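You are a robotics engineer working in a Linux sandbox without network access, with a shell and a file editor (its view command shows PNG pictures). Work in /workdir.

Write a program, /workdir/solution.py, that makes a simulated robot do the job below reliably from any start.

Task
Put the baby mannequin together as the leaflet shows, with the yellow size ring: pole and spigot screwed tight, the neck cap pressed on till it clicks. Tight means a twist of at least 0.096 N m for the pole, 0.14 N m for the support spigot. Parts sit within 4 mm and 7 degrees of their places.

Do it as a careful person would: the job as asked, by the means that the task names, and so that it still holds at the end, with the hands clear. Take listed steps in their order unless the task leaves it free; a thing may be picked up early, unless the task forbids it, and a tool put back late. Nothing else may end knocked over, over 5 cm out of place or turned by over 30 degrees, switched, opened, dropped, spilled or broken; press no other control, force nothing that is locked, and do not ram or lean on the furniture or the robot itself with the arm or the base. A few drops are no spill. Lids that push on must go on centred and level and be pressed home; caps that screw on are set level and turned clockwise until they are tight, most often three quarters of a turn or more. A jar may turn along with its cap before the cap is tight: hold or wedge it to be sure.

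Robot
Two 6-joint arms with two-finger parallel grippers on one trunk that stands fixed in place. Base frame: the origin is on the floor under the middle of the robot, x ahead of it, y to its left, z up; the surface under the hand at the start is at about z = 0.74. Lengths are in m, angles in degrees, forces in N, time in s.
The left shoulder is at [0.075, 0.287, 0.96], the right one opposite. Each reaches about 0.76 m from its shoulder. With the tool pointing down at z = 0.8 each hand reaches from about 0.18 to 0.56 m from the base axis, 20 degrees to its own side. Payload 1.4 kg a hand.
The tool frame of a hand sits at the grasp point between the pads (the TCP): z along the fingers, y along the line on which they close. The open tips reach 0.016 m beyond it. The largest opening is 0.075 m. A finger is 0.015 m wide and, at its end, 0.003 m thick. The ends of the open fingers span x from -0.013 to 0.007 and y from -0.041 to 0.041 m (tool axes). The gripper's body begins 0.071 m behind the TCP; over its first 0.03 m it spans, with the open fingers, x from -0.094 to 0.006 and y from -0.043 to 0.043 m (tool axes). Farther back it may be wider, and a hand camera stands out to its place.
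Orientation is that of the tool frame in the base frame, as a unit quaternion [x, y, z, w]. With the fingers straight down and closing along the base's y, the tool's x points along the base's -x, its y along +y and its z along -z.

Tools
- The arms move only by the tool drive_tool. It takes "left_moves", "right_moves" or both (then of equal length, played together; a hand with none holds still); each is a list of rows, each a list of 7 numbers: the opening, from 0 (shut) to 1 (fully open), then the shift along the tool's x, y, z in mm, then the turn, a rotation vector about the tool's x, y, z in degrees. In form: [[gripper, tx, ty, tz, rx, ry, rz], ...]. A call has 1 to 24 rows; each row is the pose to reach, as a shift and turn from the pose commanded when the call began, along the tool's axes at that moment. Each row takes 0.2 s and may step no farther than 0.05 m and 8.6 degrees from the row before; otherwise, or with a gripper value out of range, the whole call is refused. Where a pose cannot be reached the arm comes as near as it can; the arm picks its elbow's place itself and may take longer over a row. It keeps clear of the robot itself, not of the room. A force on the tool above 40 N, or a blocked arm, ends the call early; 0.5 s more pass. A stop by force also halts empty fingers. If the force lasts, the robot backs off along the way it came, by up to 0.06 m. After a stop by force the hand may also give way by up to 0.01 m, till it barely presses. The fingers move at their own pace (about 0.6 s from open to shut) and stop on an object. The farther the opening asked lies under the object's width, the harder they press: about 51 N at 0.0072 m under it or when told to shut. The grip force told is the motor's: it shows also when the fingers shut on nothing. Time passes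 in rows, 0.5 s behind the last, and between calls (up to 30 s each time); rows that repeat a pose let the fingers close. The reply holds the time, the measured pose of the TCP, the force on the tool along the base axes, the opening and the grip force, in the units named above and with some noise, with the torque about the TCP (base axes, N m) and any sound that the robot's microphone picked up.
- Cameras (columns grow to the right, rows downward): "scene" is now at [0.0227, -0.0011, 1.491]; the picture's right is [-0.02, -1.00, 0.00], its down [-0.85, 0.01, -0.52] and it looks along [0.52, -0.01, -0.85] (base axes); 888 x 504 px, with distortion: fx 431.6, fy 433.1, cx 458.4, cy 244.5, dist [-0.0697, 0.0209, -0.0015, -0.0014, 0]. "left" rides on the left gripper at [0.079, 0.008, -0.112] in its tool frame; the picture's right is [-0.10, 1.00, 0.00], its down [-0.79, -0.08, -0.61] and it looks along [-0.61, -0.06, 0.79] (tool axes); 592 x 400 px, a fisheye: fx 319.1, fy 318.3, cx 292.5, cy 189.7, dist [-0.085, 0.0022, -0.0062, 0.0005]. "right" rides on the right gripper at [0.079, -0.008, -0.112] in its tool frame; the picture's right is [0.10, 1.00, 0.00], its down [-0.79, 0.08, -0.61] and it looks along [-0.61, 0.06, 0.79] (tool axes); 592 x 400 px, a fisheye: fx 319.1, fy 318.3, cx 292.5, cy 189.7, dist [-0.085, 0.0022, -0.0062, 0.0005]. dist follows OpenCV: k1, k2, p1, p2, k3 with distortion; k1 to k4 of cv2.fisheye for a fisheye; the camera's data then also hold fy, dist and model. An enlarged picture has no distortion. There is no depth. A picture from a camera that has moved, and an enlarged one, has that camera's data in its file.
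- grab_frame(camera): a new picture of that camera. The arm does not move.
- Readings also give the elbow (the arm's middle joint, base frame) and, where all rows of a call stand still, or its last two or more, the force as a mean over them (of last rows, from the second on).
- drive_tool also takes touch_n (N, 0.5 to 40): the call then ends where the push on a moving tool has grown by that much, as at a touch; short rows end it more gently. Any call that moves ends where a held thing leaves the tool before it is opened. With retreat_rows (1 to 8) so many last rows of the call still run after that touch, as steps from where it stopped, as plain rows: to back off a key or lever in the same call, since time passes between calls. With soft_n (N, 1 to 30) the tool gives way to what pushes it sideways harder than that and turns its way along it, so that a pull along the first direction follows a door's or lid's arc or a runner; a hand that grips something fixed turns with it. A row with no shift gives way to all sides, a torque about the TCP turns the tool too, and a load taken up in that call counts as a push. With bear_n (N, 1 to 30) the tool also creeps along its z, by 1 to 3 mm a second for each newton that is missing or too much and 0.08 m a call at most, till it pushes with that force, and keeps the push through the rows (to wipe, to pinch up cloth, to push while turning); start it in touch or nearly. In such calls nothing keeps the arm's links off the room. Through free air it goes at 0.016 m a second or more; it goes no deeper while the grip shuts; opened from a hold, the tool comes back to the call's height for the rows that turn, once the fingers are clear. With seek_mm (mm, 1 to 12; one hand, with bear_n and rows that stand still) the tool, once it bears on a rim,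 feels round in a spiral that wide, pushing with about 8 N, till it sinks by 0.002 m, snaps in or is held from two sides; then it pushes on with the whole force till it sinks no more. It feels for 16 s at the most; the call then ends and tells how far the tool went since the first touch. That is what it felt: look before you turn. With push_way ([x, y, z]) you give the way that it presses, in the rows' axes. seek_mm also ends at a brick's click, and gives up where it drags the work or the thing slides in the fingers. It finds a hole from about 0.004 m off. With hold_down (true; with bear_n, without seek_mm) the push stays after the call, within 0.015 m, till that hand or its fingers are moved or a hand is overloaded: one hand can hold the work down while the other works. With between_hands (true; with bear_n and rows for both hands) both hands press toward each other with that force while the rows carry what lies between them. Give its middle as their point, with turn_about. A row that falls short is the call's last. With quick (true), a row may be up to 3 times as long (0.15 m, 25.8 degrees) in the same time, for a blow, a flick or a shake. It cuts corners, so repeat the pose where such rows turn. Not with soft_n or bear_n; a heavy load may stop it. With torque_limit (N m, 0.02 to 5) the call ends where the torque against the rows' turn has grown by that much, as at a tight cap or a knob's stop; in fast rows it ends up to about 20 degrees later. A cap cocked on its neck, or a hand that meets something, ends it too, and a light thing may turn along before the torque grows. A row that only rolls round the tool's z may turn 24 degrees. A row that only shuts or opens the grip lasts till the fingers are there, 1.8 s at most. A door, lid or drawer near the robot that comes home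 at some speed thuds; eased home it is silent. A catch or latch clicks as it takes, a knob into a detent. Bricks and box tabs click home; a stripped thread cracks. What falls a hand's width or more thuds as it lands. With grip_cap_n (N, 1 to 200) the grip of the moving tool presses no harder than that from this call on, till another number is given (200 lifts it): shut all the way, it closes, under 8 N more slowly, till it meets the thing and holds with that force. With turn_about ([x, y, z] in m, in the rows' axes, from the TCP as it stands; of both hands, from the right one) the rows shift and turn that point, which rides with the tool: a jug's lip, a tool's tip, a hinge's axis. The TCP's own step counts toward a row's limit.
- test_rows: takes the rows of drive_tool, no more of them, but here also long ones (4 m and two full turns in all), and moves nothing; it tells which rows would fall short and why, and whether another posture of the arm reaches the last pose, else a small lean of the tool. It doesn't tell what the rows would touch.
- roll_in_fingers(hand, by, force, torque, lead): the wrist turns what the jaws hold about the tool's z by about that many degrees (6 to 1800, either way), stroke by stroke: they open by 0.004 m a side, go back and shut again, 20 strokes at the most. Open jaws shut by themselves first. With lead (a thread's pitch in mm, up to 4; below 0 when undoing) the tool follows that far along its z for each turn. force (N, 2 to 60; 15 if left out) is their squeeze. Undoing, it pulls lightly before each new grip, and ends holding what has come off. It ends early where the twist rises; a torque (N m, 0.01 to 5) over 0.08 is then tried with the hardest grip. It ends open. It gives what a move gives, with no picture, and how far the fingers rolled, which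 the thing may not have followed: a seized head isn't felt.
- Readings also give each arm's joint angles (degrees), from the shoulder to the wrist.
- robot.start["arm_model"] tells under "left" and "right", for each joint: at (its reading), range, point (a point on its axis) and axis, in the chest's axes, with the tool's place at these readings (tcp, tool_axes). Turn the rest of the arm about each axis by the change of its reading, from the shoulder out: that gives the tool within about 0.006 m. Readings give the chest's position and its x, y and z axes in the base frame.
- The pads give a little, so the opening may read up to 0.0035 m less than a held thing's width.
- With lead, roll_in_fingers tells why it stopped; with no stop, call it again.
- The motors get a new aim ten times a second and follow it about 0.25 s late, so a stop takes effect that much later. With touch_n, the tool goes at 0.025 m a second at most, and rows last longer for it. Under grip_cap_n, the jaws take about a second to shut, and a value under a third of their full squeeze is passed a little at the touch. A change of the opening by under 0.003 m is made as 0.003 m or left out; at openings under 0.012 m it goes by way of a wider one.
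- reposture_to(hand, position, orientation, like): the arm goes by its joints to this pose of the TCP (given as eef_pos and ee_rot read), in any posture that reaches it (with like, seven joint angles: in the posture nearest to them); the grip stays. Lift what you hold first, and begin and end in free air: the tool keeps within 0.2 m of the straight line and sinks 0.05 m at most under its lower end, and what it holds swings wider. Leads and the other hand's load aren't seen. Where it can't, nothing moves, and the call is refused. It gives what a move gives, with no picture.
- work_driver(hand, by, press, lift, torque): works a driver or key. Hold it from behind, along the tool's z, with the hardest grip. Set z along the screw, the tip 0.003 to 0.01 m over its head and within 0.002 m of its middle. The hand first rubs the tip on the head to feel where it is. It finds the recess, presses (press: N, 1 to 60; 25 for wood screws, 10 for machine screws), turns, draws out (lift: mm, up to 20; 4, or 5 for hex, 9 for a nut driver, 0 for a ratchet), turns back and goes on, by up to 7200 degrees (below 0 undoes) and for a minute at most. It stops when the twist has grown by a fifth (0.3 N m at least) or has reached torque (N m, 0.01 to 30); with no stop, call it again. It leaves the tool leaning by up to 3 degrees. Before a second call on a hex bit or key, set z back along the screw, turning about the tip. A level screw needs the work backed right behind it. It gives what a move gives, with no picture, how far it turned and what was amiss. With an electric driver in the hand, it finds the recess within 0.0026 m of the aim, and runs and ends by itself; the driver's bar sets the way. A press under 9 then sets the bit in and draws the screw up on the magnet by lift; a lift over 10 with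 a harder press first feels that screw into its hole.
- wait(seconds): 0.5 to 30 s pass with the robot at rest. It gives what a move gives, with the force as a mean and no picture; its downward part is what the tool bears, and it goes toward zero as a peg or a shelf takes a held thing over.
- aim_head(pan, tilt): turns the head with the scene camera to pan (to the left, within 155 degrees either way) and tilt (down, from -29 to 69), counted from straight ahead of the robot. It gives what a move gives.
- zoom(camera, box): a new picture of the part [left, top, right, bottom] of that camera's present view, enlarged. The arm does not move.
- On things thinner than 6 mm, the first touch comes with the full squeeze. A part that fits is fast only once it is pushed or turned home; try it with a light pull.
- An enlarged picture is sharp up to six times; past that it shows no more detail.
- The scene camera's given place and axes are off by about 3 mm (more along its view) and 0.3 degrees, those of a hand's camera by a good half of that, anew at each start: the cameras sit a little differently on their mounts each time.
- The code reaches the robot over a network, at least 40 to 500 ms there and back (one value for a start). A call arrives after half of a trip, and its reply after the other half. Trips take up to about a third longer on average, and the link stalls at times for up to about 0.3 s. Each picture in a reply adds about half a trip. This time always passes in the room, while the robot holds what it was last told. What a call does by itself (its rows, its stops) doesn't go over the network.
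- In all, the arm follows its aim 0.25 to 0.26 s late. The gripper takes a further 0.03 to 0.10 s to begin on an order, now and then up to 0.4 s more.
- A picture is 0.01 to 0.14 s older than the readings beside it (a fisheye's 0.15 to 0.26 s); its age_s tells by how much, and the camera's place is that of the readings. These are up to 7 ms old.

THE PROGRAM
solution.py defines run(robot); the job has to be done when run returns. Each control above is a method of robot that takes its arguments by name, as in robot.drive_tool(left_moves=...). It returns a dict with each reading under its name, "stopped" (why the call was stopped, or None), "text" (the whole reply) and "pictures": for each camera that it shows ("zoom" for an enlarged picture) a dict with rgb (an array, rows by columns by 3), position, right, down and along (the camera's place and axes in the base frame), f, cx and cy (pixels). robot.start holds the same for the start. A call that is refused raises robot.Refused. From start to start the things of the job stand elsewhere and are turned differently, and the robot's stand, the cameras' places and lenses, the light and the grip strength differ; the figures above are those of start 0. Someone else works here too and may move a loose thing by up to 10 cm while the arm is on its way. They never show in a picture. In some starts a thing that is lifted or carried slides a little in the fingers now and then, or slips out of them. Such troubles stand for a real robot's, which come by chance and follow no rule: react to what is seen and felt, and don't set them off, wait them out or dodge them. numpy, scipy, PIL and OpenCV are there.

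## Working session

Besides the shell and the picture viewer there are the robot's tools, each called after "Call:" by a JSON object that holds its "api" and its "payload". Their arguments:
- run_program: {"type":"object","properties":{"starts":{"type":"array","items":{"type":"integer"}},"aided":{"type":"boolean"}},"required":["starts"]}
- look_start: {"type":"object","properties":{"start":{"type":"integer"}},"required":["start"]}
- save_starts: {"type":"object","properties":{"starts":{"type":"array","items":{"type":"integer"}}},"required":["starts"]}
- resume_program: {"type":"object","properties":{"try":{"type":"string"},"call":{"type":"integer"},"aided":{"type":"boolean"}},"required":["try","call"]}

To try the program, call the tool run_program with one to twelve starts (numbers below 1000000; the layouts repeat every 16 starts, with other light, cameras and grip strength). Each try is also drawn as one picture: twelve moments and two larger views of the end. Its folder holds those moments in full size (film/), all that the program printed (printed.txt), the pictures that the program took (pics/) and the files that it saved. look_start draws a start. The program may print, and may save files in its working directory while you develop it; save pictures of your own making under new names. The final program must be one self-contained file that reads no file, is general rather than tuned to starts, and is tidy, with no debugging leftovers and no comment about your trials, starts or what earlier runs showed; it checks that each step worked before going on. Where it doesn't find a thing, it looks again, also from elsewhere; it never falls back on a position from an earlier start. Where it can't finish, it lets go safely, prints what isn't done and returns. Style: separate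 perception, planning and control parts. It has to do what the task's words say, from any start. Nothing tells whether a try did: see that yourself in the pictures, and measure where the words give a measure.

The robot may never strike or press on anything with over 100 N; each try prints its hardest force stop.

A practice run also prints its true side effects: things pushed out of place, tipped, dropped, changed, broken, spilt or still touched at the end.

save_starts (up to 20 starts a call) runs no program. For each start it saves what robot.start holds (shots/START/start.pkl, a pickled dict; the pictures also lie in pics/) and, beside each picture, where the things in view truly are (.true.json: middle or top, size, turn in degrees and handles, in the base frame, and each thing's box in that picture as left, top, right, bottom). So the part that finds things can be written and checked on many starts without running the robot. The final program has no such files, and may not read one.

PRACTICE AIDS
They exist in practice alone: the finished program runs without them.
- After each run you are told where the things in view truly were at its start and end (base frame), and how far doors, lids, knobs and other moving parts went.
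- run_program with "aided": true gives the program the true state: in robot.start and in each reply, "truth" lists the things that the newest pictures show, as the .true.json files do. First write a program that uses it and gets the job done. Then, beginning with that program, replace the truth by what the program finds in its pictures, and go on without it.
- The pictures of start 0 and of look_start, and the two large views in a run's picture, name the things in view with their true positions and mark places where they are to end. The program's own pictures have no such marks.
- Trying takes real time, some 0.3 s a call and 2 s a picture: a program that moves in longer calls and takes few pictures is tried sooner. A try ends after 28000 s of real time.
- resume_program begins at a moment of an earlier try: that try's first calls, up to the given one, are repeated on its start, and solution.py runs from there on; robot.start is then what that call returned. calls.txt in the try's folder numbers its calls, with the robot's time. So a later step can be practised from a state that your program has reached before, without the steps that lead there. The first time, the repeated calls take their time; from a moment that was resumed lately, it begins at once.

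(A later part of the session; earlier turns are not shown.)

```bash
cd /workdir; cat src/70_skills.py src/80_job.py
```

```text
class Screwing:
    """Turns a part that stands on its thread, stroke by stroke, till it is tight."""
    OPENING, BEARING = 0.044, 4.0

    def __init__(self, drive, body, first, last):
        self.cell, self.hand, self.drive, self.body = drive.cell, drive.hand, drive, body
        self.first, self.last, self.foot = first, last, body.chain()[-1]
        self.needed, height = THREADS[body.name]
        self.level = apply(body.world(), UP * height)[2] - 2 * MM

    def tool(self, azimuth, rise=0.0):
        return pose(leaning(azimuth, 0), (*self.foot.world()[:2, 3], self.level + rise))

    def azimuth(self):
        middle = (self.first + self.last) / 2
        return middle + wrap(yaw_of(self.hand.tool.T) + np.pi - middle)

    def twist(self, by):
        """Turns the tool clockwise about the thread, bearing down meanwhile; gives the torque it meets."""
        hand, drive, T = self.hand, self.drive, self.hand.tool.T
        angles = np.linspace(0, -by, int(by / (7 * DEG)) + 2)
        postures = np.array([hand.solve(turn(UP * a, self.foot.world()[:3, 3]) @ T) for a in angles])
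        bearing = [hand.linkage.jacobian(q)[2] * -self.BEARING / drive.STIFFNESS for q in postures[1:]]
        aims = drive.led(postures)[0] + bearing
        return drive.command([*aims, aims[-1]])[hand.name + "_torque"][2]

    def take(self):
        """Shuts the fingers on the part at the stroke's beginning."""
        hand, drive = self.hand, self.drive
        self.foot.unsettle(0.5)
        self.cell.confirm([self.cell.view(hand)], [self.foot], [hand], 3 * MM)
        drive.reach(self.tool(self.first), within=4 * MM)
        drive.trim(self.tool(self.first, hand.tool.T[2, 3] - self.level), within=1.5 * MM, tries=3)
        drive.set_grip(0, grip_cap_n=200)
        if hand.width < 0.012:
            raise Trouble(f"the {self.body.name} is not between the fingers")

    def run(self):
        drive, torques, turned, tight = self.drive, [], 0.0, False
        while turned < (TURNS + 2.5) * 2 * np.pi and not tight:
            self.take()
            count = int((self.first - self.last) / (50 * DEG)) + 1
            for left in range(count, 0, -1):
                before = self.azimuth()
                torques.append(self.twist((before - self.last) / left))
                turned += before - self.azimuth()
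                tight = len(torques) > 8 and min(torques[-3:]) > np.median(torques[:-3]) + self.needed + 0.02
                if tight:
                    break
            note("  stroke", turned / 2 / np.pi, np.array(torques[-(count - left + 1):]), self.hand.width / MM, self.hand.squeeze, truth(self.cell, self.body), truth(self.cell, self.foot))
            drive.relax()
            drive.set_grip(self.OPENING)
            if not tight:
                drive.follow([self.hand.solve(self.tool(a)) for a in np.linspace(self.azimuth(), self.first, 20)], 0.04)
        drive.glide(UP * 0.025)
        return tight


# ======================================================================================
# Control: handling the parts
# ======================================================================================

class Handling:
    """Takes, carries, passes and sets down parts."""
    PARKED = np.array([-62, 4, 96, 78, 90, 0]) * DEG

    def __init__(self, cell, planner):
        self.cell, self.planner = cell, planner
        self.drives = {hand: Drive(cell, hand) for hand in cell.hands}

    def travel_to(self, hand, actual):
        drive = self.drives[hand]
        way = Route(self.planner.room(hand), actual, drive.grip * OPEN).find()
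        drive.follow([hand.reading(q) for q in way], 0.028 if hand.load else 0.04)

    def travel(self, hand, T):
        self.travel_to(hand, hand.solve(T) + hand.bias(hand.solve(T)))

    def parked(self, hand):
        return np.abs(hand.q - self.PARKED).max() < 8 * DEG

    def park(self, *hands):
        for hand in hands:
            if not self.parked(hand):
                self.travel_to(hand, self.PARKED + hand.bias(self.PARKED))

    def retreat(self, hand, move, free=True):
        """Moves a hand straight out, this way as far as there is room for that."""
        self.drives[hand].glide(self.planner.room(hand).way_out(move, hand.width), free=free)

    def back_off(self, hand, by=Grasps.BACKS[-1]):
        self.retreat(hand, hand.tool.T[:3, 2] * -by)

    def lift(self, hand):
        """Takes a load straight up off its host, or else up from where it lies."""
        height = self.planner.lift(hand.load)
        if height:
            self.drives[hand].glide(UP * height, 0.005, free=False)
        else:
            self.retreat(hand, UP * 0.04, free=False)

    def look_at_load(self, hand):
        hand.load.unsettle()
        self.cell.confirm(self.cell.views_of(hand.load, hand), [hand.load], [hand])

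    def grip(self, hold, body):
        """Shuts the fingers on a part, which then moves with them."""
        hand, drive = hold.hand, self.drives[hold.hand]
        T = body.world() @ hold.T
        drive.trim(T, within=1.2 * MM)
        note("  trimmed", twist(inv(T) @ hand.tool.T) * 1e3)
        drive.set_grip(0, grip_cap_n=200)
        note("  width", hand.width / MM, hold.width / MM, hand.squeeze)
        if not -8 * MM < hand.width - hold.width < 4 * MM:
            drive.set_grip(hold.span + 2 * Grasps.SPARE)
            self.back_off(hand)
            raise Trouble(f"the fingers have missed the {body.name}")
        body.join(hand.tool)
        body.T = body.T @ hold.T @ inv(hold.shut)
        body.T = shift(-EY * apply(body.T, hold.shut[:3, 3])[1]) @ body.T
        hand.load = body

    def pick(self, hold, body):
        """Takes a part and lifts it, unless a close look shows it to lie much otherwise than was thought."""
        cell, hand, drive = self.cell, hold.hand, self.drives[hold.hand]
        expected = body.world() @ hold.T
        self.park(cell.other(hand))
        self.planner.tried.append((hand, expected))
        drive.grip = self.planner.opening(hold, body) / OPEN
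        self.travel(hand, expected @ shift(UP * -Grasps.BACKS[-1]))
        body.unsettle(0.5)
        views = cell.views_of(body, hand)
        if body.name in LYING:
            cell.observe(views, [], [hand])
            if cell.reconsider(body, views + [cell.view(hand, body.middle(), 3 * body.shape.radius)]):
                return
        cell.confirm(views, [body], [hand])
        if norm((body.world() @ hold.T - expected)[:3, 3]) > 8 * MM or not self.planner.feasible(hold, body):
            return
        drive.line(body.world() @ hold.T @ shift(UP * -0.02))
        cell.confirm(cell.views_of(body, hand), [body], [hand], 3 * MM)
        drive.line(body.world() @ hold.T)
        self.grip(hold, body)
        self.lift(hand)
        self.look_at_load(hand)

    def release(self, hand, parent=None):
        """Lets the load go and backs off; takes hold of it again if it comes along."""
        cell, drive, body = self.cell, self.drives[hand], hand.load
        held, width = body.T, hand.width + 2 * MM
        opening = self.planner.opening(Hold(hand, inv(held), width), body)
        body.join(parent)
        hand.load = None
        drive.relax()
        drive.set_grip(opening)
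        self.back_off(hand)
        at_fingers = [shift(EY * side * (hand.width - width) / 2) @ held for side in (1, -1)]
        if cell.clings(body, hand, at_fingers, cell.view(hand)):
            drive.set_grip(0)
            if hand.width > 4 * MM:
                body.parent, body.T, hand.load = hand.tool, held, body
                raise Trouble(f"the {body.name} has come along with the fingers")

    def lower_to_table(self, hand, goal):
        """Sets the load down from just above this pose, and lets it go."""
        body, drive = hand.load, self.drives[hand]
        drive.reach(shift(UP * 5 * MM) @ goal @ inv(body.T), within=4 * MM)
        for _ in range(3):
            down = UP * (TABLE_Z - 2 * MM - body.lowest())
            drive.push(apply(body.T, body.shape.centre), -1.5 * UP, [shift(down) @ hand.tool.T])
            if body.lowest() < TABLE_Z + 1.5 * MM:
                break
        drive.relax()
        note("  put down", twist(inv(goal) @ body.world()) * 1e3)
        self.release(hand)
        if body.name not in LYING and body.T[2, 2] > np.cos(15 * DEG):
            body.T = pose(rot(swing(body.T[:3, 2], UP)) @ body.T[:3, :3], (*body.T[:2, 3], TABLE_Z))
        body.spread = 2 * body.slack()

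    def put_down(self, hand, goal):
        body = hand.load
        self.travel(hand, shift(UP * 0.04) @ goal @ inv(body.T))
        self.look_at_load(hand)
        self.lower_to_table(hand, goal)
        self.cell.confirm(self.cell.views_of(body, hand), [body], [hand], 7 * MM)

    def hand_over(self, hold, body):
        cell, taker, giver = self.cell, hold.hand, self.cell.other(hold.hand)
        place = self.planner.meeting(Hold(giver, inv(body.T), giver.width), hold, self.planner.rooms([body]))
        self.park(taker)
        self.travel(giver, place @ inv(body.T))
        self.look_at_load(giver)
        self.drives[taker].grip = 1.0
        self.travel(taker, body.world() @ hold.T @ shift(UP * -0.06))
        for back in (0.025, 0):
            cell.confirm([cell.view(giver), *cell.views_of(body, taker)], [body], cell.hands)
            self.drives[taker].line(body.world() @ hold.T @ shift(UP * -back))
        self.grip(hold, body)
        giver.load = None
        self.drives[giver].set_grip(OPEN)
        self.back_off(giver, 0.06)
        self.park(giver)
        self.look_at_load(taker)

    def shove(self, nudge, body):
        """Pushes a part along the table with shut fingers, or presses on a ring and draws it."""
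        cell, hand, drive = self.cell, nudge.hand, self.drives[nudge.hand]
        self.park(cell.other(hand))
        drive.grip, start = 0.0, shift(UP * 6 * MM * nudge.on_top - body.middle()) @ nudge.tool
        self.travel(hand, shift(body.middle()) @ start @ shift(UP * -Grasps.BACKS[-1]))
        for back in (0.015, 0):
            cell.confirm(cell.views_of(body, hand), [body], [hand])
            drive.line(shift(body.middle()) @ start @ shift(UP * -back))
        start = shift(body.middle()) @ start
        drive.trim(start, Nudge.TIP, 2 * MM, 5)
        if nudge.on_top:
            drive.push(Nudge.TIP, -2 * UP, [shift(UP * -8 * MM) @ start])
        for t in np.linspace(0, 1, int(norm(nudge.move) / 0.03) + 2)[1:]:
            T = shift(nudge.move * t) @ start
            if nudge.on_top:
                drive.push(Nudge.TIP, -2.5 * UP, [shift(UP * (hand.tool.T - T)[2, 3]) @ T], 3 * MM)
            else:
                drive.line(T, 0.005, free=False)
        body.T = shift(nudge.move - unit(nudge.move) * 6 * MM) @ body.T
        drive.glide(UP * 0.012 - hand.tool.T[:3, 2] * 0.012, free=False)
        self.back_off(hand, 0.03)
        body.unsettle(3)
        cell.confirm(cell.views_of(body, hand), [body], [hand], 10 * MM)

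    def fetch(self, body, goals, rise=0.04, exact=True, depth=0):
        """Gets a part into a hand that can take it to one of the goal poses; gives that hand and pose."""
        cell, planner = self.cell, self.planner
        for _ in range(14):
            hand = cell.holder_of(body)
            hindrance = None if hand or depth > 1 else planner.hindrance(body)
            if hindrance:
                self.set_aside(hindrance, body.middle(), depth + 1)
                continue
            plan = planner.plan(body, goals, rise, exact)
            planned(cell, body, plan)
            if plan.goal is None:
                way = None if hand else next(filter(None, (find(body) for find in planner.last_resorts(body))), None)
                if way is None:
                    break
                (self.pick if isinstance(way, Hold) else self.shove)(way, body)
            elif not hand:
                self.pick(plan.holds[0], body)
            elif len(plan.holds) > 1:
                self.hand_over(plan.holds[1], body)
            elif plan.final:
                return hand, plan.goal
            else:
                self.put_down(hand, plan.goal)
        raise Trouble(f"found no way to handle the {body.name}")

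    def set_aside(self, body, away=None, depth=0):
        """Moves a part to a free place where it can be taken well when it is its turn."""
        note("set aside", body.name)
        places, rooms = self.planner.free_places(body, 6, away), self.planner.later_rooms(body)
        handy = [T for T in places if self.planner.effort(body, rooms, T) < 2.5]
        self.put_down(*self.fetch(body, handy or places, exact=False, depth=depth))

    def unload(self, hand):
        """Sets down whatever a hand holds, even if it is not sure how that sits in the fingers."""
        body = hand.load
        body.unsettle(2)
        self.cell.observe(self.cell.views_of(body, hand), [body], [hand], 8 * MM)
        if self.planner.lift(body) > 0.01 or body.lowest() < TABLE_Z + 0.01:
            self.lift(hand)
        goal = self.planner.landing_place(hand)
        self.travel(hand, shift(UP * 0.04) @ goal @ inv(body.T))
        self.lower_to_table(hand, goal)

    def recover(self, hand):
        """Leaves a hand empty and parked."""
        drive = self.drives[hand]
        drive.relax()
        if hand.load:
            self.unload(hand)
        else:
            if hand.width > 4 * MM and drive.grip == 0:
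                drive.set_grip(hand.width + Grasps.SPARE)
            if self.planner.room(hand).gap(hand.actual(), tool_balls(hand.width)) < 0.015:
                self.back_off(hand)
        self.park(hand)


# ======================================================================================
# The job
# ======================================================================================

class Assembly:
    STEPS = (("cover", 1), ("pole", 1), ("yellow", 1), ("spigot", 1), ("hip", 1), ("waist", 1), ("chest", 1),
             ("arm", 1), ("arm", 2), ("neck", 1), ("cap", 1))
    LOOKOUTS = np.array([(10, 9, 91, 80, 94, -65), (26, 12, 82, 62, 76, -31), (17, 10, 89, 79, 90, 2),
                         (15, 23, 67, 80, 95, 34)]) * DEG
    TRIES = 10

    def __init__(self, robot):
        self.cell = Cell(robot)
        self.planner = Planner(self.cell)
        self.handling = Handling(self.cell, self.planner)
        self.tight, self.spare_place = [], None

    def survey(self):
        """Finds the things from the head, then from both hands, which also shows how the arms truly stand."""
        cell, handling = self.cell, self.handling
        for drive in handling.drives.values():
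            drive.follow([handling.PARKED])
        cell.call("aim_head", pan=8, tilt=56)
        views = [cell.survey()]
        for hand in cell.hands:
            mounted = False
            for q in self.LOOKOUTS:
                handling.travel_to(hand, q + hand.bias(q))
                mounted = mounted or cell.find_mount(hand)
                views.append(cell.locate(hand))
            handling.park(hand)
        cell.things = [body for body in cell.things if body.name not in LYING]
        self.explore(views, ORDER + ("foot",))
        self.spare_place = next((ring.world() for ring in cell.named("blue")), None)

    def explore(self, views, names):
        """Looks for what is missing, from more and more sides, till all things of these names are found."""
        cell, handling = self.cell, self.handling
        for _ in range(7):
            hideouts = cell.seek(views)
            if not len(hideouts) or not set(names) & set(cell.missing()):
                break
            hand, posture = self.planner.vantage(hideouts, views)
            handling.park(cell.other(hand))
            handling.travel_to(hand, posture)
            views.append(cell.locate(hand))
        handling.park(*cell.hands)

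    def review(self, name, closely=False):
        """Makes sure where the things are, and above all those of this name."""
        cell = self.cell
        self.handling.park(*cell.hands)
        if closely or cell.strays(cell.overview(800.0)) or set(ORDER) & set(cell.missing()):
            view = cell.overview().freeze()
            for body in cell.strays(view):
                note("stray", truth(cell, body))
                if len(cell.family(body)) > 1:
                    cell.trace(body, [view])
                else:
                    cell.forget(body)
            cell.fallen(view)
            self.explore([view], (name, "foot"))
        if not cell.named("foot"):
            raise Trouble("the foot is not to be seen")

    def place_foot(self):
        foot = self.cell.named("foot")[0]
        place = self.planner.foot_place(foot)
        if place is not None and not self.planner.tried:
            self.handling.put_down(*self.handling.fetch(foot, [place], exact=False))

    def clear_the_way(self):
        """Moves the parts that would be hard to take once the mannequin has grown."""
        planner = self.planner
        for body in [b for b in self.cell.things if b.name in ORDER[ORDER.index("hip") + 1:]]:
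            now, later = (planner.effort(body, rooms) for rooms in (planner.rooms([body]), planner.later_rooms(body)))
            if later > max(planner.HARD, now + 2) or np.isinf(later) and planner.makeshift(body):
                self.handling.set_aside(body)

    def mount(self, name):
        cell, handling, joint = self.cell, self.handling, JOINTS[name]
        host = cell.mounted(joint.host)[0]
        body, goals = self.planner.next_part(name)
        before = host.world()
        hand, goal = handling.fetch(body, goals, joint.rise)
        self.planner.tried.append((hand, goal @ inv(body.T)))
        handling.travel(hand, shift(UP * joint.rise) @ goal @ inv(body.T))
        insertion = Insertion(handling.drives[hand], self.planner.room(hand), host, inv(before) @ goal)
        insertion.run()
        handling.release(hand, host)
        self.check_seat(body, insertion.seat, hand)

    def check_seat(self, body, seat, hand):
        """Takes a part for loose again if it is seen not to be home."""
        cell, host, height = self.cell, body.parent, body.T[2, 3] - seat[2, 3]
        body.T = seat.copy()
        for member in cell.family(body):
            member.unsettle()
        body.loosen(2, 2.5)
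        places = [seat] + [shift(UP * height) @ seat] * bool(height > 4 * MM)
        in_line = cell.align(cell.views_of(body, hand), body, host, places, hand)
        off, askew = norm(apply(body.T - seat, body.shape.centre)), angle(body.T[:3, 2], UP)
        note("  seat", in_line, off / MM, askew / DEG, truth(cell, body), truth(cell, host))
        if body.name != "cap" and (body.T[2, 3] - seat[2, 3] > 3.5 * MM if in_line else off > 5 * MM or askew > 7 * DEG):
            body.join(None)
            raise Trouble(f"the {body.name} is not home")
        body.T, body.spread = seat, body.slack()

    def screw(self, body):
        cell, handling = self.cell, self.handling
        hand, first, last = self.planner.strokes(body, apply(body.world(), UP * (THREADS[body.name][1] - 2 * MM)))
        note("screw", hand.name, first / DEG, last / DEG)
        screwing = Screwing(handling.drives[hand], body, first, last)
        handling.park(cell.other(hand))
        handling.drives[hand].grip = screwing.OPENING / OPEN
        handling.travel(hand, screwing.tool(first, 0.05))
        cell.confirm([cell.view(hand), cell.view(hand, body.middle(), 0.1)], [body], [hand], 4 * MM)
        if not screwing.run():
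            raise Trouble(f"the {body.name} does not get tight")
        body.T = pose(rot(UP * yaw_of(body.T)), JOINTS[body.name].seat[:3, 3] - UP * TURNS * PITCH)
        self.tight.append(body)

    def undone(self):
        """The steps that are left; the last is to put the spare ring back, if it has been pushed away."""
        steps = [(name, count) for name, count in self.STEPS if len(self.cell.mounted(name)) < count
                 or name in THREADS and self.cell.mounted(name)[0] not in self.tight]
        return steps + [("blue", 1) for ring in self.cell.named("blue") if self.spare_place is not None
                        and norm(apply(ring.world() - self.spare_place, ring.shape.centre)) > 0.04]

    def do(self, name, count):
        self.review(name)
        if name == "blue":
            for ring in self.cell.named(name):
                self.handling.put_down(*self.handling.fetch(ring, [self.spare_place], exact=False))
        elif len(self.cell.mounted(name)) < count:
            if name == "cover":
                self.place_foot()
            if name == "hip":
                self.clear_the_way()
            self.mount(name)
        if name in THREADS:
            self.screw(self.cell.mounted(name)[0])
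        self.planner.tried.clear()

    def run(self):
        self.survey()
        tries = Counter()
        while self.undone() and tries[self.undone()[0]] < self.TRIES:
            step = self.undone()[0]
            tries[step] += 1
            stage(self, step)
            try:
                self.do(*step)
                if not self.undone():
                    self.review("blue", closely=True)
            except MISHAPS as trouble:
                print(f"The {step[0]}: {trouble}.")
                stage(self, "trouble")
                self.recover()

    def recover(self):
        """Leaves both hands empty and parked, the empty ones first."""
        for hand in sorted(self.cell.hands, key=lambda hand: hand.load is not None) * 3:
            try:
                if hand.load or not self.handling.parked(hand):
                    self.handling.recover(hand)
            except MISHAPS as trouble:
                print(f"While letting go: {trouble}.")


def run(robot):
    assembly = Assembly(robot)
    try:
        assembly.run()
    except MISHAPS as trouble:
        print(f"Cannot go on: {trouble}.")
    left = [name for name, _ in assembly.undone()]
    print("Not done: " + ", ".join(left) + "." if left else "The mannequin is put together.")
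```

```bash
cd /workdir; cat src/60_motion.py src/65_insert.py
```

```text
# ======================================================================================
# Control: moving the arms
# ======================================================================================

class Drive:
    """Moves one arm, making up for the friction and the softness of its joints."""
    STIFFNESS = np.array([80, 80, 80, 10, 10, 10.0])
    # How far each joint trails its aim by friction, how much more for each N m on it, and how much it sags for each.
    PLAY = np.array([0.46, 0.55, 0.375, 1.32, 1.15, 1.1]) * DEG
    BINDING = np.array([0, 0.136, 0.154, 0.18, 0, 0]) * DEG
    SAG = np.array([0, 0.035, 0.047, 0.2, 1.1, 0]) * DEG
    # How far beyond that a short pulse has to go to move the joint.
    TAP = np.array([0.35, 0.4, 0.55, 0.35, 0.2, 0.15]) * DEG

    def __init__(self, cell, hand):
        self.cell, self.hand = cell, hand
        self.aim, self.grip = hand.q.copy(), 1.0
        self.taps, self.friction = np.array([self.TAP, self.TAP]), np.ones(6)

    def rows(self, rows, aim, **options):
        """Plays rows that end at this aim, and keeps track of the aim where the robot changes it."""
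        hand = self.hand
        reply = self.cell.call("drive_tool", **{hand.name + "_moves": rows}, **options)
        heard(reply)
        self.aim = hand.q.copy() if reply["stopped"] else aim
        if hand.load and (hand.width < 4 * MM or "left the tool" in reply["text"]):
            lost = hand.load
            self.cell.forget(lost)
            raise Trouble(f"the {lost.name} has slipped out of the fingers")
        if reply["stopped"]:
            raise Stopped(f"the {hand.name} arm was stopped: {reply['stopped']}")
        if "out of reach" in reply["text"]:
            self.sync()
        return reply

    def sag(self, q):
        return -self.SAG * self.hand.linkage.weight(q) - self.hand.load_torque(q) / self.STIFFNESS

    def play(self, q):
        return self.friction * (self.PLAY + self.BINDING * np.abs(self.hand.torque(q)))

    def command(self, postures, **options):
        """Sends the motors through these postures, one a row."""
        hand = self.hand
        ahead = np.clip(postures, hand.linkage.low, hand.linkage.high)
        while len(ahead):
            marks = [self.aim]
            for q in ahead:
                step = twist(inv(hand.told(marks[-1])) @ hand.told(q))
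                count = int(max(norm(step[:3]) / 0.046, norm(step[3:]) / (8 * DEG))) + 1
                marks += list(np.linspace(marks[-1], q, count + 1)[1:])
            marks, ahead, back = marks[1:25], marks[25:], inv(hand.told(self.aim))
            steps = [twist(back @ hand.told(q)) for q in marks]
            rows = [[self.grip, *(s[:3] / MM).tolist(), *(s[3:] / DEG).tolist()] for s in steps]
            reply = self.rows(rows, marks[-1], **options)
        return reply

    def led(self, marks):
        """The aims that take the joints through these postures, each led by its friction."""
        lead, aims = np.zeros(6), []
        for before, q in itertools.pairwise(marks):
            lead = np.clip(lead + (q - before) / (0.15 * DEG), -1, 1)
            aims.append(q + self.sag(q) + lead * self.play(q))
        return np.array(aims), lead

    def follow(self, postures, pace=0.03, free=True, **options):
        """Moves through read postures by so much a row."""
        marks = [self.hand.q]
        for q in postures:
            step = twist(inv(self.hand.told(marks[-1])) @ self.hand.told(q))
            size = max(norm(step[:3]), 0.22 * norm(step[3:]), 0.15 * np.abs(q - marks[-1]).max())
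            marks += list(np.linspace(marks[-1], q, int(size / pace) + 2)[1:])
        aims, lead = self.led(np.array(marks))
        play = self.play(marks[-1])
        self.command([*aims, aims[-1], aims[-1], aims[-1] - lead * play], **options)
        miss = marks[-1] - self.hand.q
        if free and np.abs(miss).max() > 3 * DEG:
            note("  desync", miss / DEG)
            self.sync()
        elif free:
            self.friction = np.clip(self.friction + 0.15 * miss.clip(-0.8 * DEG, 0.8 * DEG) * lead / play, 0.7, 1.35)

    def straight(self, T, pace, start=None):
        start = self.hand.tool.T if start is None else start
        step = twist(inv(start) @ T)
        count = int(max(norm(step[:3]), 0.22 * norm(step[3:])) / pace) + 1
        return [self.hand.solve(blend(start, T, t)) for t in np.arange(1, count + 1) / count]

    def line(self, T, pace=0.01, **options):
        """Moves the tool straight to a true pose."""
        self.follow(self.straight(T, pace), 1.5 * pace, **options)

    def reach(self, T, point=(0, 0, 0), within=2.5 * MM, pace=0.01, **options):
        """Moves straight to a true pose, and once more where this point ends too far off."""
        for _ in range(2):
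            self.line(T, pace, **options)
            if norm(apply(T, point) - apply(self.hand.tool.T, point)) < within:
                break

    def glide(self, move, pace=0.01, free=True):
        self.line(shift(move) @ self.hand.tool.T, pace, free=free)

    def tap(self, wanted):
        """Moves the joints by small angles with one short pulse, and learns how hard that takes."""
        before, joints = self.hand.q, np.arange(6)
        way = np.sign(wanted) * (np.abs(wanted) > 0.03 * DEG)
        side = (way > 0).astype(int)
        size = self.taps[side, joints] + np.minimum(np.abs(wanted), 0.8 * DEG) / 0.6
        rest = before + self.sag(before)
        self.command([rest + way * (self.play(before) + size), rest + wanted.clip(-0.3 * DEG, 0.3 * DEG) * np.abs(way)])
        went = (self.hand.q - before) * way
        seen = np.where(went > 0.07 * DEG, size - went / 0.6, np.maximum(size, self.taps[side, joints] + 0.15 * DEG))
        self.taps[side, joints] += np.abs(way) * 0.75 * (seen - self.taps[side, joints])
        self.taps = self.taps.clip(-0.5 * DEG, 1.3 * DEG)

    def trim(self, T, point=(0, 0, 0), within=1.0 * MM, tries=8):
        """Taps the joints till this point of the tool is near its place in the true pose."""
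        for _ in range(tries):
            miss = apply(T, point) - apply(self.hand.tool.T, point)
            askew = rotvec(T[:3, :3] @ self.hand.tool.T[:3, :3].T)
            if norm(miss) < within and norm(askew) < 1.2 * DEG:
                return True
            A = self.hand.jacobian(point) / np.repeat([0.3 * MM, 0.5 * DEG], 3)[:, None]
            b = np.r_[miss / (0.3 * MM), askew / (0.5 * DEG)]
            self.tap(np.linalg.solve(A.T @ A + np.diag((np.array([1, 0.6, 0.6, 2, 2, 2]) * DEG / 4) ** -2), A.T @ b))
        return False

    def landing(self, point, mouth):
        """Lowered by the shoulder alone: the turn to the mouth's level, the miss there, its slopes."""
        J = self.hand.jacobian(point)[:3]
        gap = mouth - apply(self.hand.tool.T, point)
        slant = J[:2, 1] / J[2, 1]
        return gap[2] / J[2, 1], gap[:2] - slant * gap[2], J[:2] - np.outer(slant, J[2])

    def steer(self, point, mouth, within=0.25 * MM, tries=10):
        """Taps the finer joints till the shoulder's arc would take the point to the mouth."""
        ease = np.array([0.2, 0, 0.05, 1, 1, 0.5])
        for _ in range(tries):
            _, miss, A = self.landing(point, mouth)
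            if norm(miss) < within or norm(miss) > 10 * MM:
                return norm(miss) < within
            self.tap(ease * (A.T @ np.linalg.solve((A * ease) @ A.T, miss)))
        return False

    def force_aim(self, point, force, torque=np.zeros(3)):
        """What to add to the motors' aim so that this point of the tool pushes with a force and a torque."""
        return self.hand.jacobian(point).T @ np.r_[force, torque] / self.STIFFNESS

    def lower(self, point, mouth, depth, force=4.0):
        """Lowers the point by the shoulder alone, till it is so deep in the mouth or bears on it."""
        q, level = self.hand.q, mouth[2] - depth
        extra, play = self.force_aim(point, -force * UP), self.play(q)
        rest = q + self.sag(q) + np.clip(extra / 2, -0.55 * play, 0.55 * play)
        rest[1] = (q + self.sag(q) + play)[1]
        travel, done = self.landing(point, mouth)[0], -0.5 * DEG
        for share in (0.3, 0.65, 1.0):
            goal = travel + share * max(extra[1], 1.2 * DEG)
            steps = np.linspace(done, goal, int(abs(goal - done) / (0.2 * DEG)) + 2)[1:]
            self.command([rest + np.eye(6)[1] * s for s in [*steps, goal]])
            done = goal
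            if apply(self.hand.tool.T, point)[2] < level:
                return True
        return False

    def push(self, point, force, path=(), pace=1.2 * MM, sway=np.zeros(3), rock=np.zeros(3)):
        """Pushes with a force while heading through true poses; sways by a force and rocks by a torque meanwhile."""
        q, start, marks = self.hand.q, self.hand.tool.T, []
        extra, shake = self.force_aim(point, force), self.force_aim(point, sway, rock)
        for T in path:
            marks += self.straight(T, pace, start)
            start = T
        if marks:
            aims = self.led(np.array([q, *marks]))[0]
        else:
            aims = np.tile(q + self.sag(q) + np.eye(6)[1] * np.sign(extra[1]) * self.play(q),
                           (int(norm(force) / 2) + 2, 1))
        rows = np.arange(1, len(aims) + 1)[:, None]
        aims = aims + extra * np.minimum(2 * rows / norm(force), 1)
        return self.command([*(aims + shake * np.sin(rows * np.pi / 3)), aims[-1]])

    def sync(self):
        """Makes the motors' aim known again, with the arm where it is."""
        hand = self.hand
        self.aim = (hand.q + self.sag(hand.q)).clip(hand.linkage.low + DEG, hand.linkage.high - DEG)
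        T = hand.told(self.aim)
        self.cell.call("reposture_to", hand=hand.name, position=T[:3, 3].tolist(),
                       orientation=Rotation.from_matrix(T[:3, :3]).as_quat().tolist(),
                       like=np.insert(self.aim / DEG, 2, 0).tolist())

    def relax(self):
        return self.command([self.hand.q + self.sag(self.hand.q)] * 2)

    def set_grip(self, opening, **options):
        self.grip = float(np.clip(opening / OPEN, 0, 1))
        self.rows([[self.grip, 0, 0, 0, 0, 0, 0]], self.aim, **options)


class Insertion:
    """Brings the part in a hand down onto its host, till it has this pose in the host's frame."""
    HOVER = 7 * MM

    def __init__(self, drive, room, host, seat):
        self.cell, self.hand, self.drive, self.room = drive.cell, drive.hand, drive, room
        self.body, self.host, self.joint = self.hand.load, host, JOINTS[self.hand.load.name]
        self.seat, self.clicks = seat, self.cell.clicks
        self.inward = unit((self.hand.base() - host.world())[:3, 3] * (1, 1, 0))
        self.side = self.across = None
        self.arrange()

    def arrange(self):
        """Keeps a round part's spin as it is, and chooses the side from which to draw the part to the mouth."""
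        sides = spins(8)[:, :3, :3] @ self.inward
        if not self.joint.ways:
            turned = inv(self.host.world()) @ self.body.world()
            self.seat = pose(rot(swing(turned[:3, 2], UP)) @ turned[:3, :3], self.seat[:3, 3])
        elif self.joint.tilt:
            sides = [way * unit((self.host.world() @ self.seat)[:3, 1] * (1, 1, 0)) for way in (1, -1)]
        self.take_side(max(sides, key=self.take_side))

    def take_side(self, side):
        """Gives how well this side suits the arm: best is that of its shoulder."""
        self.side, self.across = side, np.cross(UP, side)
        actual = self.hand.rough(np.array([self.tool(UP * k * self.HOVER, self.joint.tilt) for k in (2, -1)]))
        margin = self.hand.margin(actual).min()
        gap = self.room.gap(actual, tool_balls(self.hand.width)).min() if np.isfinite(actual).all() else 0
        return min(margin / DEG, 4) + min(gap / MM, 4) + side @ self.inward

    def lip(self):
        return apply(self.body.T, self.joint.lip)

    def mouth(self):
        return apply(self.host.world() @ self.seat, self.joint.lip) + UP * self.joint.travel

    def gap(self):
        return apply(self.hand.tool.T, self.lip()) - self.mouth()

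    def entered(self):
        return self.gap()[2] < -self.joint.bite

    def clicked(self):
        return self.cell.clicks > self.clicks

    def left_to_go(self):
        return self.gap()[2] + self.joint.travel

    def tool(self, gap, tilt=0.0):
        """The tool's pose with the part's lip so far from the mouth, dipping on the chosen side."""
        R = rot(self.across * tilt) @ (self.host.world() @ self.seat)[:3, :3]
        return pose(R, self.mouth() + gap) @ shift(-self.joint.lip) @ inv(self.body.T)

    def views(self, from_head):
        cell, body, hand = self.cell, self.body, self.hand
        point, limb = apply(body.world(), self.joint.lip), body.name == "arm"
        views = [cell.view(hand), cell.view(hand, point, 0.1 if limb else max(0.08, 2 * body.shape.radius))]
        if from_head or limb or body.shape.radius > 0.085:
            views.append(cell.view(None, point, 0.1 if limb else 2 * body.shape.radius + 0.06))
        return views

    def look(self, reach=2.5 * MM, from_head=False):
        self.cell.confirm(self.views(from_head), [self.body, self.host.chain()[-1]], [self.hand], reach)
        if angle(self.body.world()[:3, 2], UP) > 45 * DEG:
            raise Trouble(f"the {self.body.name} is not held upright")

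    def unsettle(self):
        """A touch may have moved the part in the fingers, and its host."""
        for body in [self.body, *self.cell.family(self.host)]:
            body.unsettle()

    def hover(self, aim):
        """Holds the part over its mouth, so that lowering it by the shoulder lands it at the aim."""
        drive, joint = self.drive, self.joint
        drive.reach(self.tool(aim + UP * max(self.gap()[2], 0.02), joint.tilt), self.lip(), 6 * MM, 0.006)
        J = self.hand.jacobian(self.lip())[:3, 1]
        for _ in range(3):
            if not 0 < self.gap()[2] < 2 * self.HOVER or norm(drive.landing(self.lip(), self.mouth() + aim)[1]) > 6 * MM:
                drive.reach(self.tool(aim + J / J[2] * self.HOVER, joint.tilt), self.lip(), 3 * MM, 0.005)
            self.look()
            gaps(self, "hover")
            if norm(drive.landing(self.lip(), self.mouth() + aim)[1]) < 1.4 * joint.within:
                break
            drive.steer(self.lip(), self.mouth() + aim, joint.within)
        return norm(drive.landing(self.lip(), self.mouth() + aim)[1]) < 2 * MM + joint.within

    def hook(self):
        """Draws the tilted part over the rim till it catches and sinks."""
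        for pull in (1.5, 2.5, 3.5, 4.5):
            gap = self.gap()
            if self.entered() or gap @ self.side < -2.5 * MM:
                break
            path = [self.tool(gap - self.side * 2.5 * MM - UP * 1.5 * MM, self.joint.tilt)]
            self.drive.push(self.lip(), -pull * self.side - 1.5 * UP, path, 0.5 * MM, 2 * self.across)
            gaps(self, "drawn")

    def stir(self):
        for way in (self.across, self.side):
            if not self.entered() and norm(self.gap()[:2]) < 5 * MM:
                self.drive.push(self.lip(), -2 * UP, [self.tool(self.gap() - UP * 4 * MM)], 0.4 * MM, 3 * way)
                gaps(self, "stirred")

    def enter(self, aside):
        joint = self.joint
        aim = self.side * joint.offset + aside
        if not self.hover(aim):
            return False
        self.drive.lower(self.lip(), self.mouth() + aim, min(joint.bite, 4 * MM) if joint.tilt else joint.bite, 3.0)
        gaps(self, "lowered")
        if joint.tilt:
            self.hook()
        if not joint.tilt or joint.ways:
            self.stir()
        return self.entered()

    def slide(self):
        """Lowers the part to its seat in short steps, and rocks it where it sticks."""
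        joint, aside, sticks = self.joint, self.gap() * (0.5, 0.5, 0), 0
        axes = itertools.cycle((self.side, self.across, UP))
        while sticks < 4:
            depth = self.gap()[2]
            path = [self.tool(aside + UP * max(depth - (6 if sticks else 10) * MM, -joint.travel - 2 * MM))]
            if sticks:
                self.drive.push(self.lip(), -joint.force * (sticks + 1) / 4 * UP, path, 0.5 * MM, rock=0.35 * next(axes))
            else:
                self.drive.push(self.lip(), -0.5 * UP, path, 2.5 * MM)
            gaps(self, f"slid {sticks}")
            if self.left_to_go() < (MM if joint.tilt and joint.ways else 2.5 * MM):
                break
            sticks = 0 if self.gap()[2] < depth - 3 * MM else sticks + 1

    def in_line(self):
        """Looks whether the part is on its host, and how deep."""
        self.drive.relax()
        self.unsettle()
        place = shift(UP * max(self.left_to_go(), 0)) @ self.seat
        seen = self.cell.align(self.views(True), self.body, self.host, [place], self.hand)
        self.body.join(self.hand.tool)
        gaps(self, f"seen {seen}")
        return seen or self.entered() and norm(self.gap()[:2]) < 2 * MM

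    def settle(self):
        """Rights the part and takes it down; tells whether it may be let go."""
        joint, gap = self.joint, self.gap()
        if joint.tilt:
            path = [self.tool(gap * (1, 1, 0) + UP * max(gap[2] - 3 * MM, -joint.travel))]
            self.drive.push(self.lip(), -0.5 * UP, path, 2.5 * MM)
        for _ in range(3):
            self.slide()
            if self.body.name == "cap":
                return self.clicked() or self.in_line() and self.press()
            if not self.in_line():
                return False
            if self.left_to_go() < 2.5 * MM or self.body.name == "yellow" and self.gap()[2] < -0.012:
                return True
        return self.left_to_go() < 3.5 * MM

    def press(self):
        """Presses harder and harder till there is a click."""
        for force in (7, 10, 13, 16, 19, 22, 26, 30):
            if not self.clicked() and norm(self.gap()[:2]) < (2.5 + force / 4) * MM:
                with contextlib.suppress(Stopped):
                    self.drive.push(self.lip(), -force * UP)
                gaps(self, f"pressed {force}")
        self.drive.push(self.lip(), -UP)
        self.drive.relax()
        return self.clicked()

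    def withdraw(self):
        """Lifts the part off its host, in short steps."""
        for _ in range(8):
            if self.hand.load and self.gap()[2] < self.HOVER:
                self.drive.glide(UP * min(0.016 - self.gap()[2], 0.016), 0.004, free=False)

    def run(self):
        try:
            for aside in (0, 0.8, -0.8, 0):
                self.unsettle()
                self.look(5 * MM, True)
                self.arrange()
                if self.enter(self.across * aside * MM) and self.settle():
                    return
                self.withdraw()
        except Trouble:
            self.withdraw()
            raise
        raise Trouble(f"the {self.body.name} does not go on")
```

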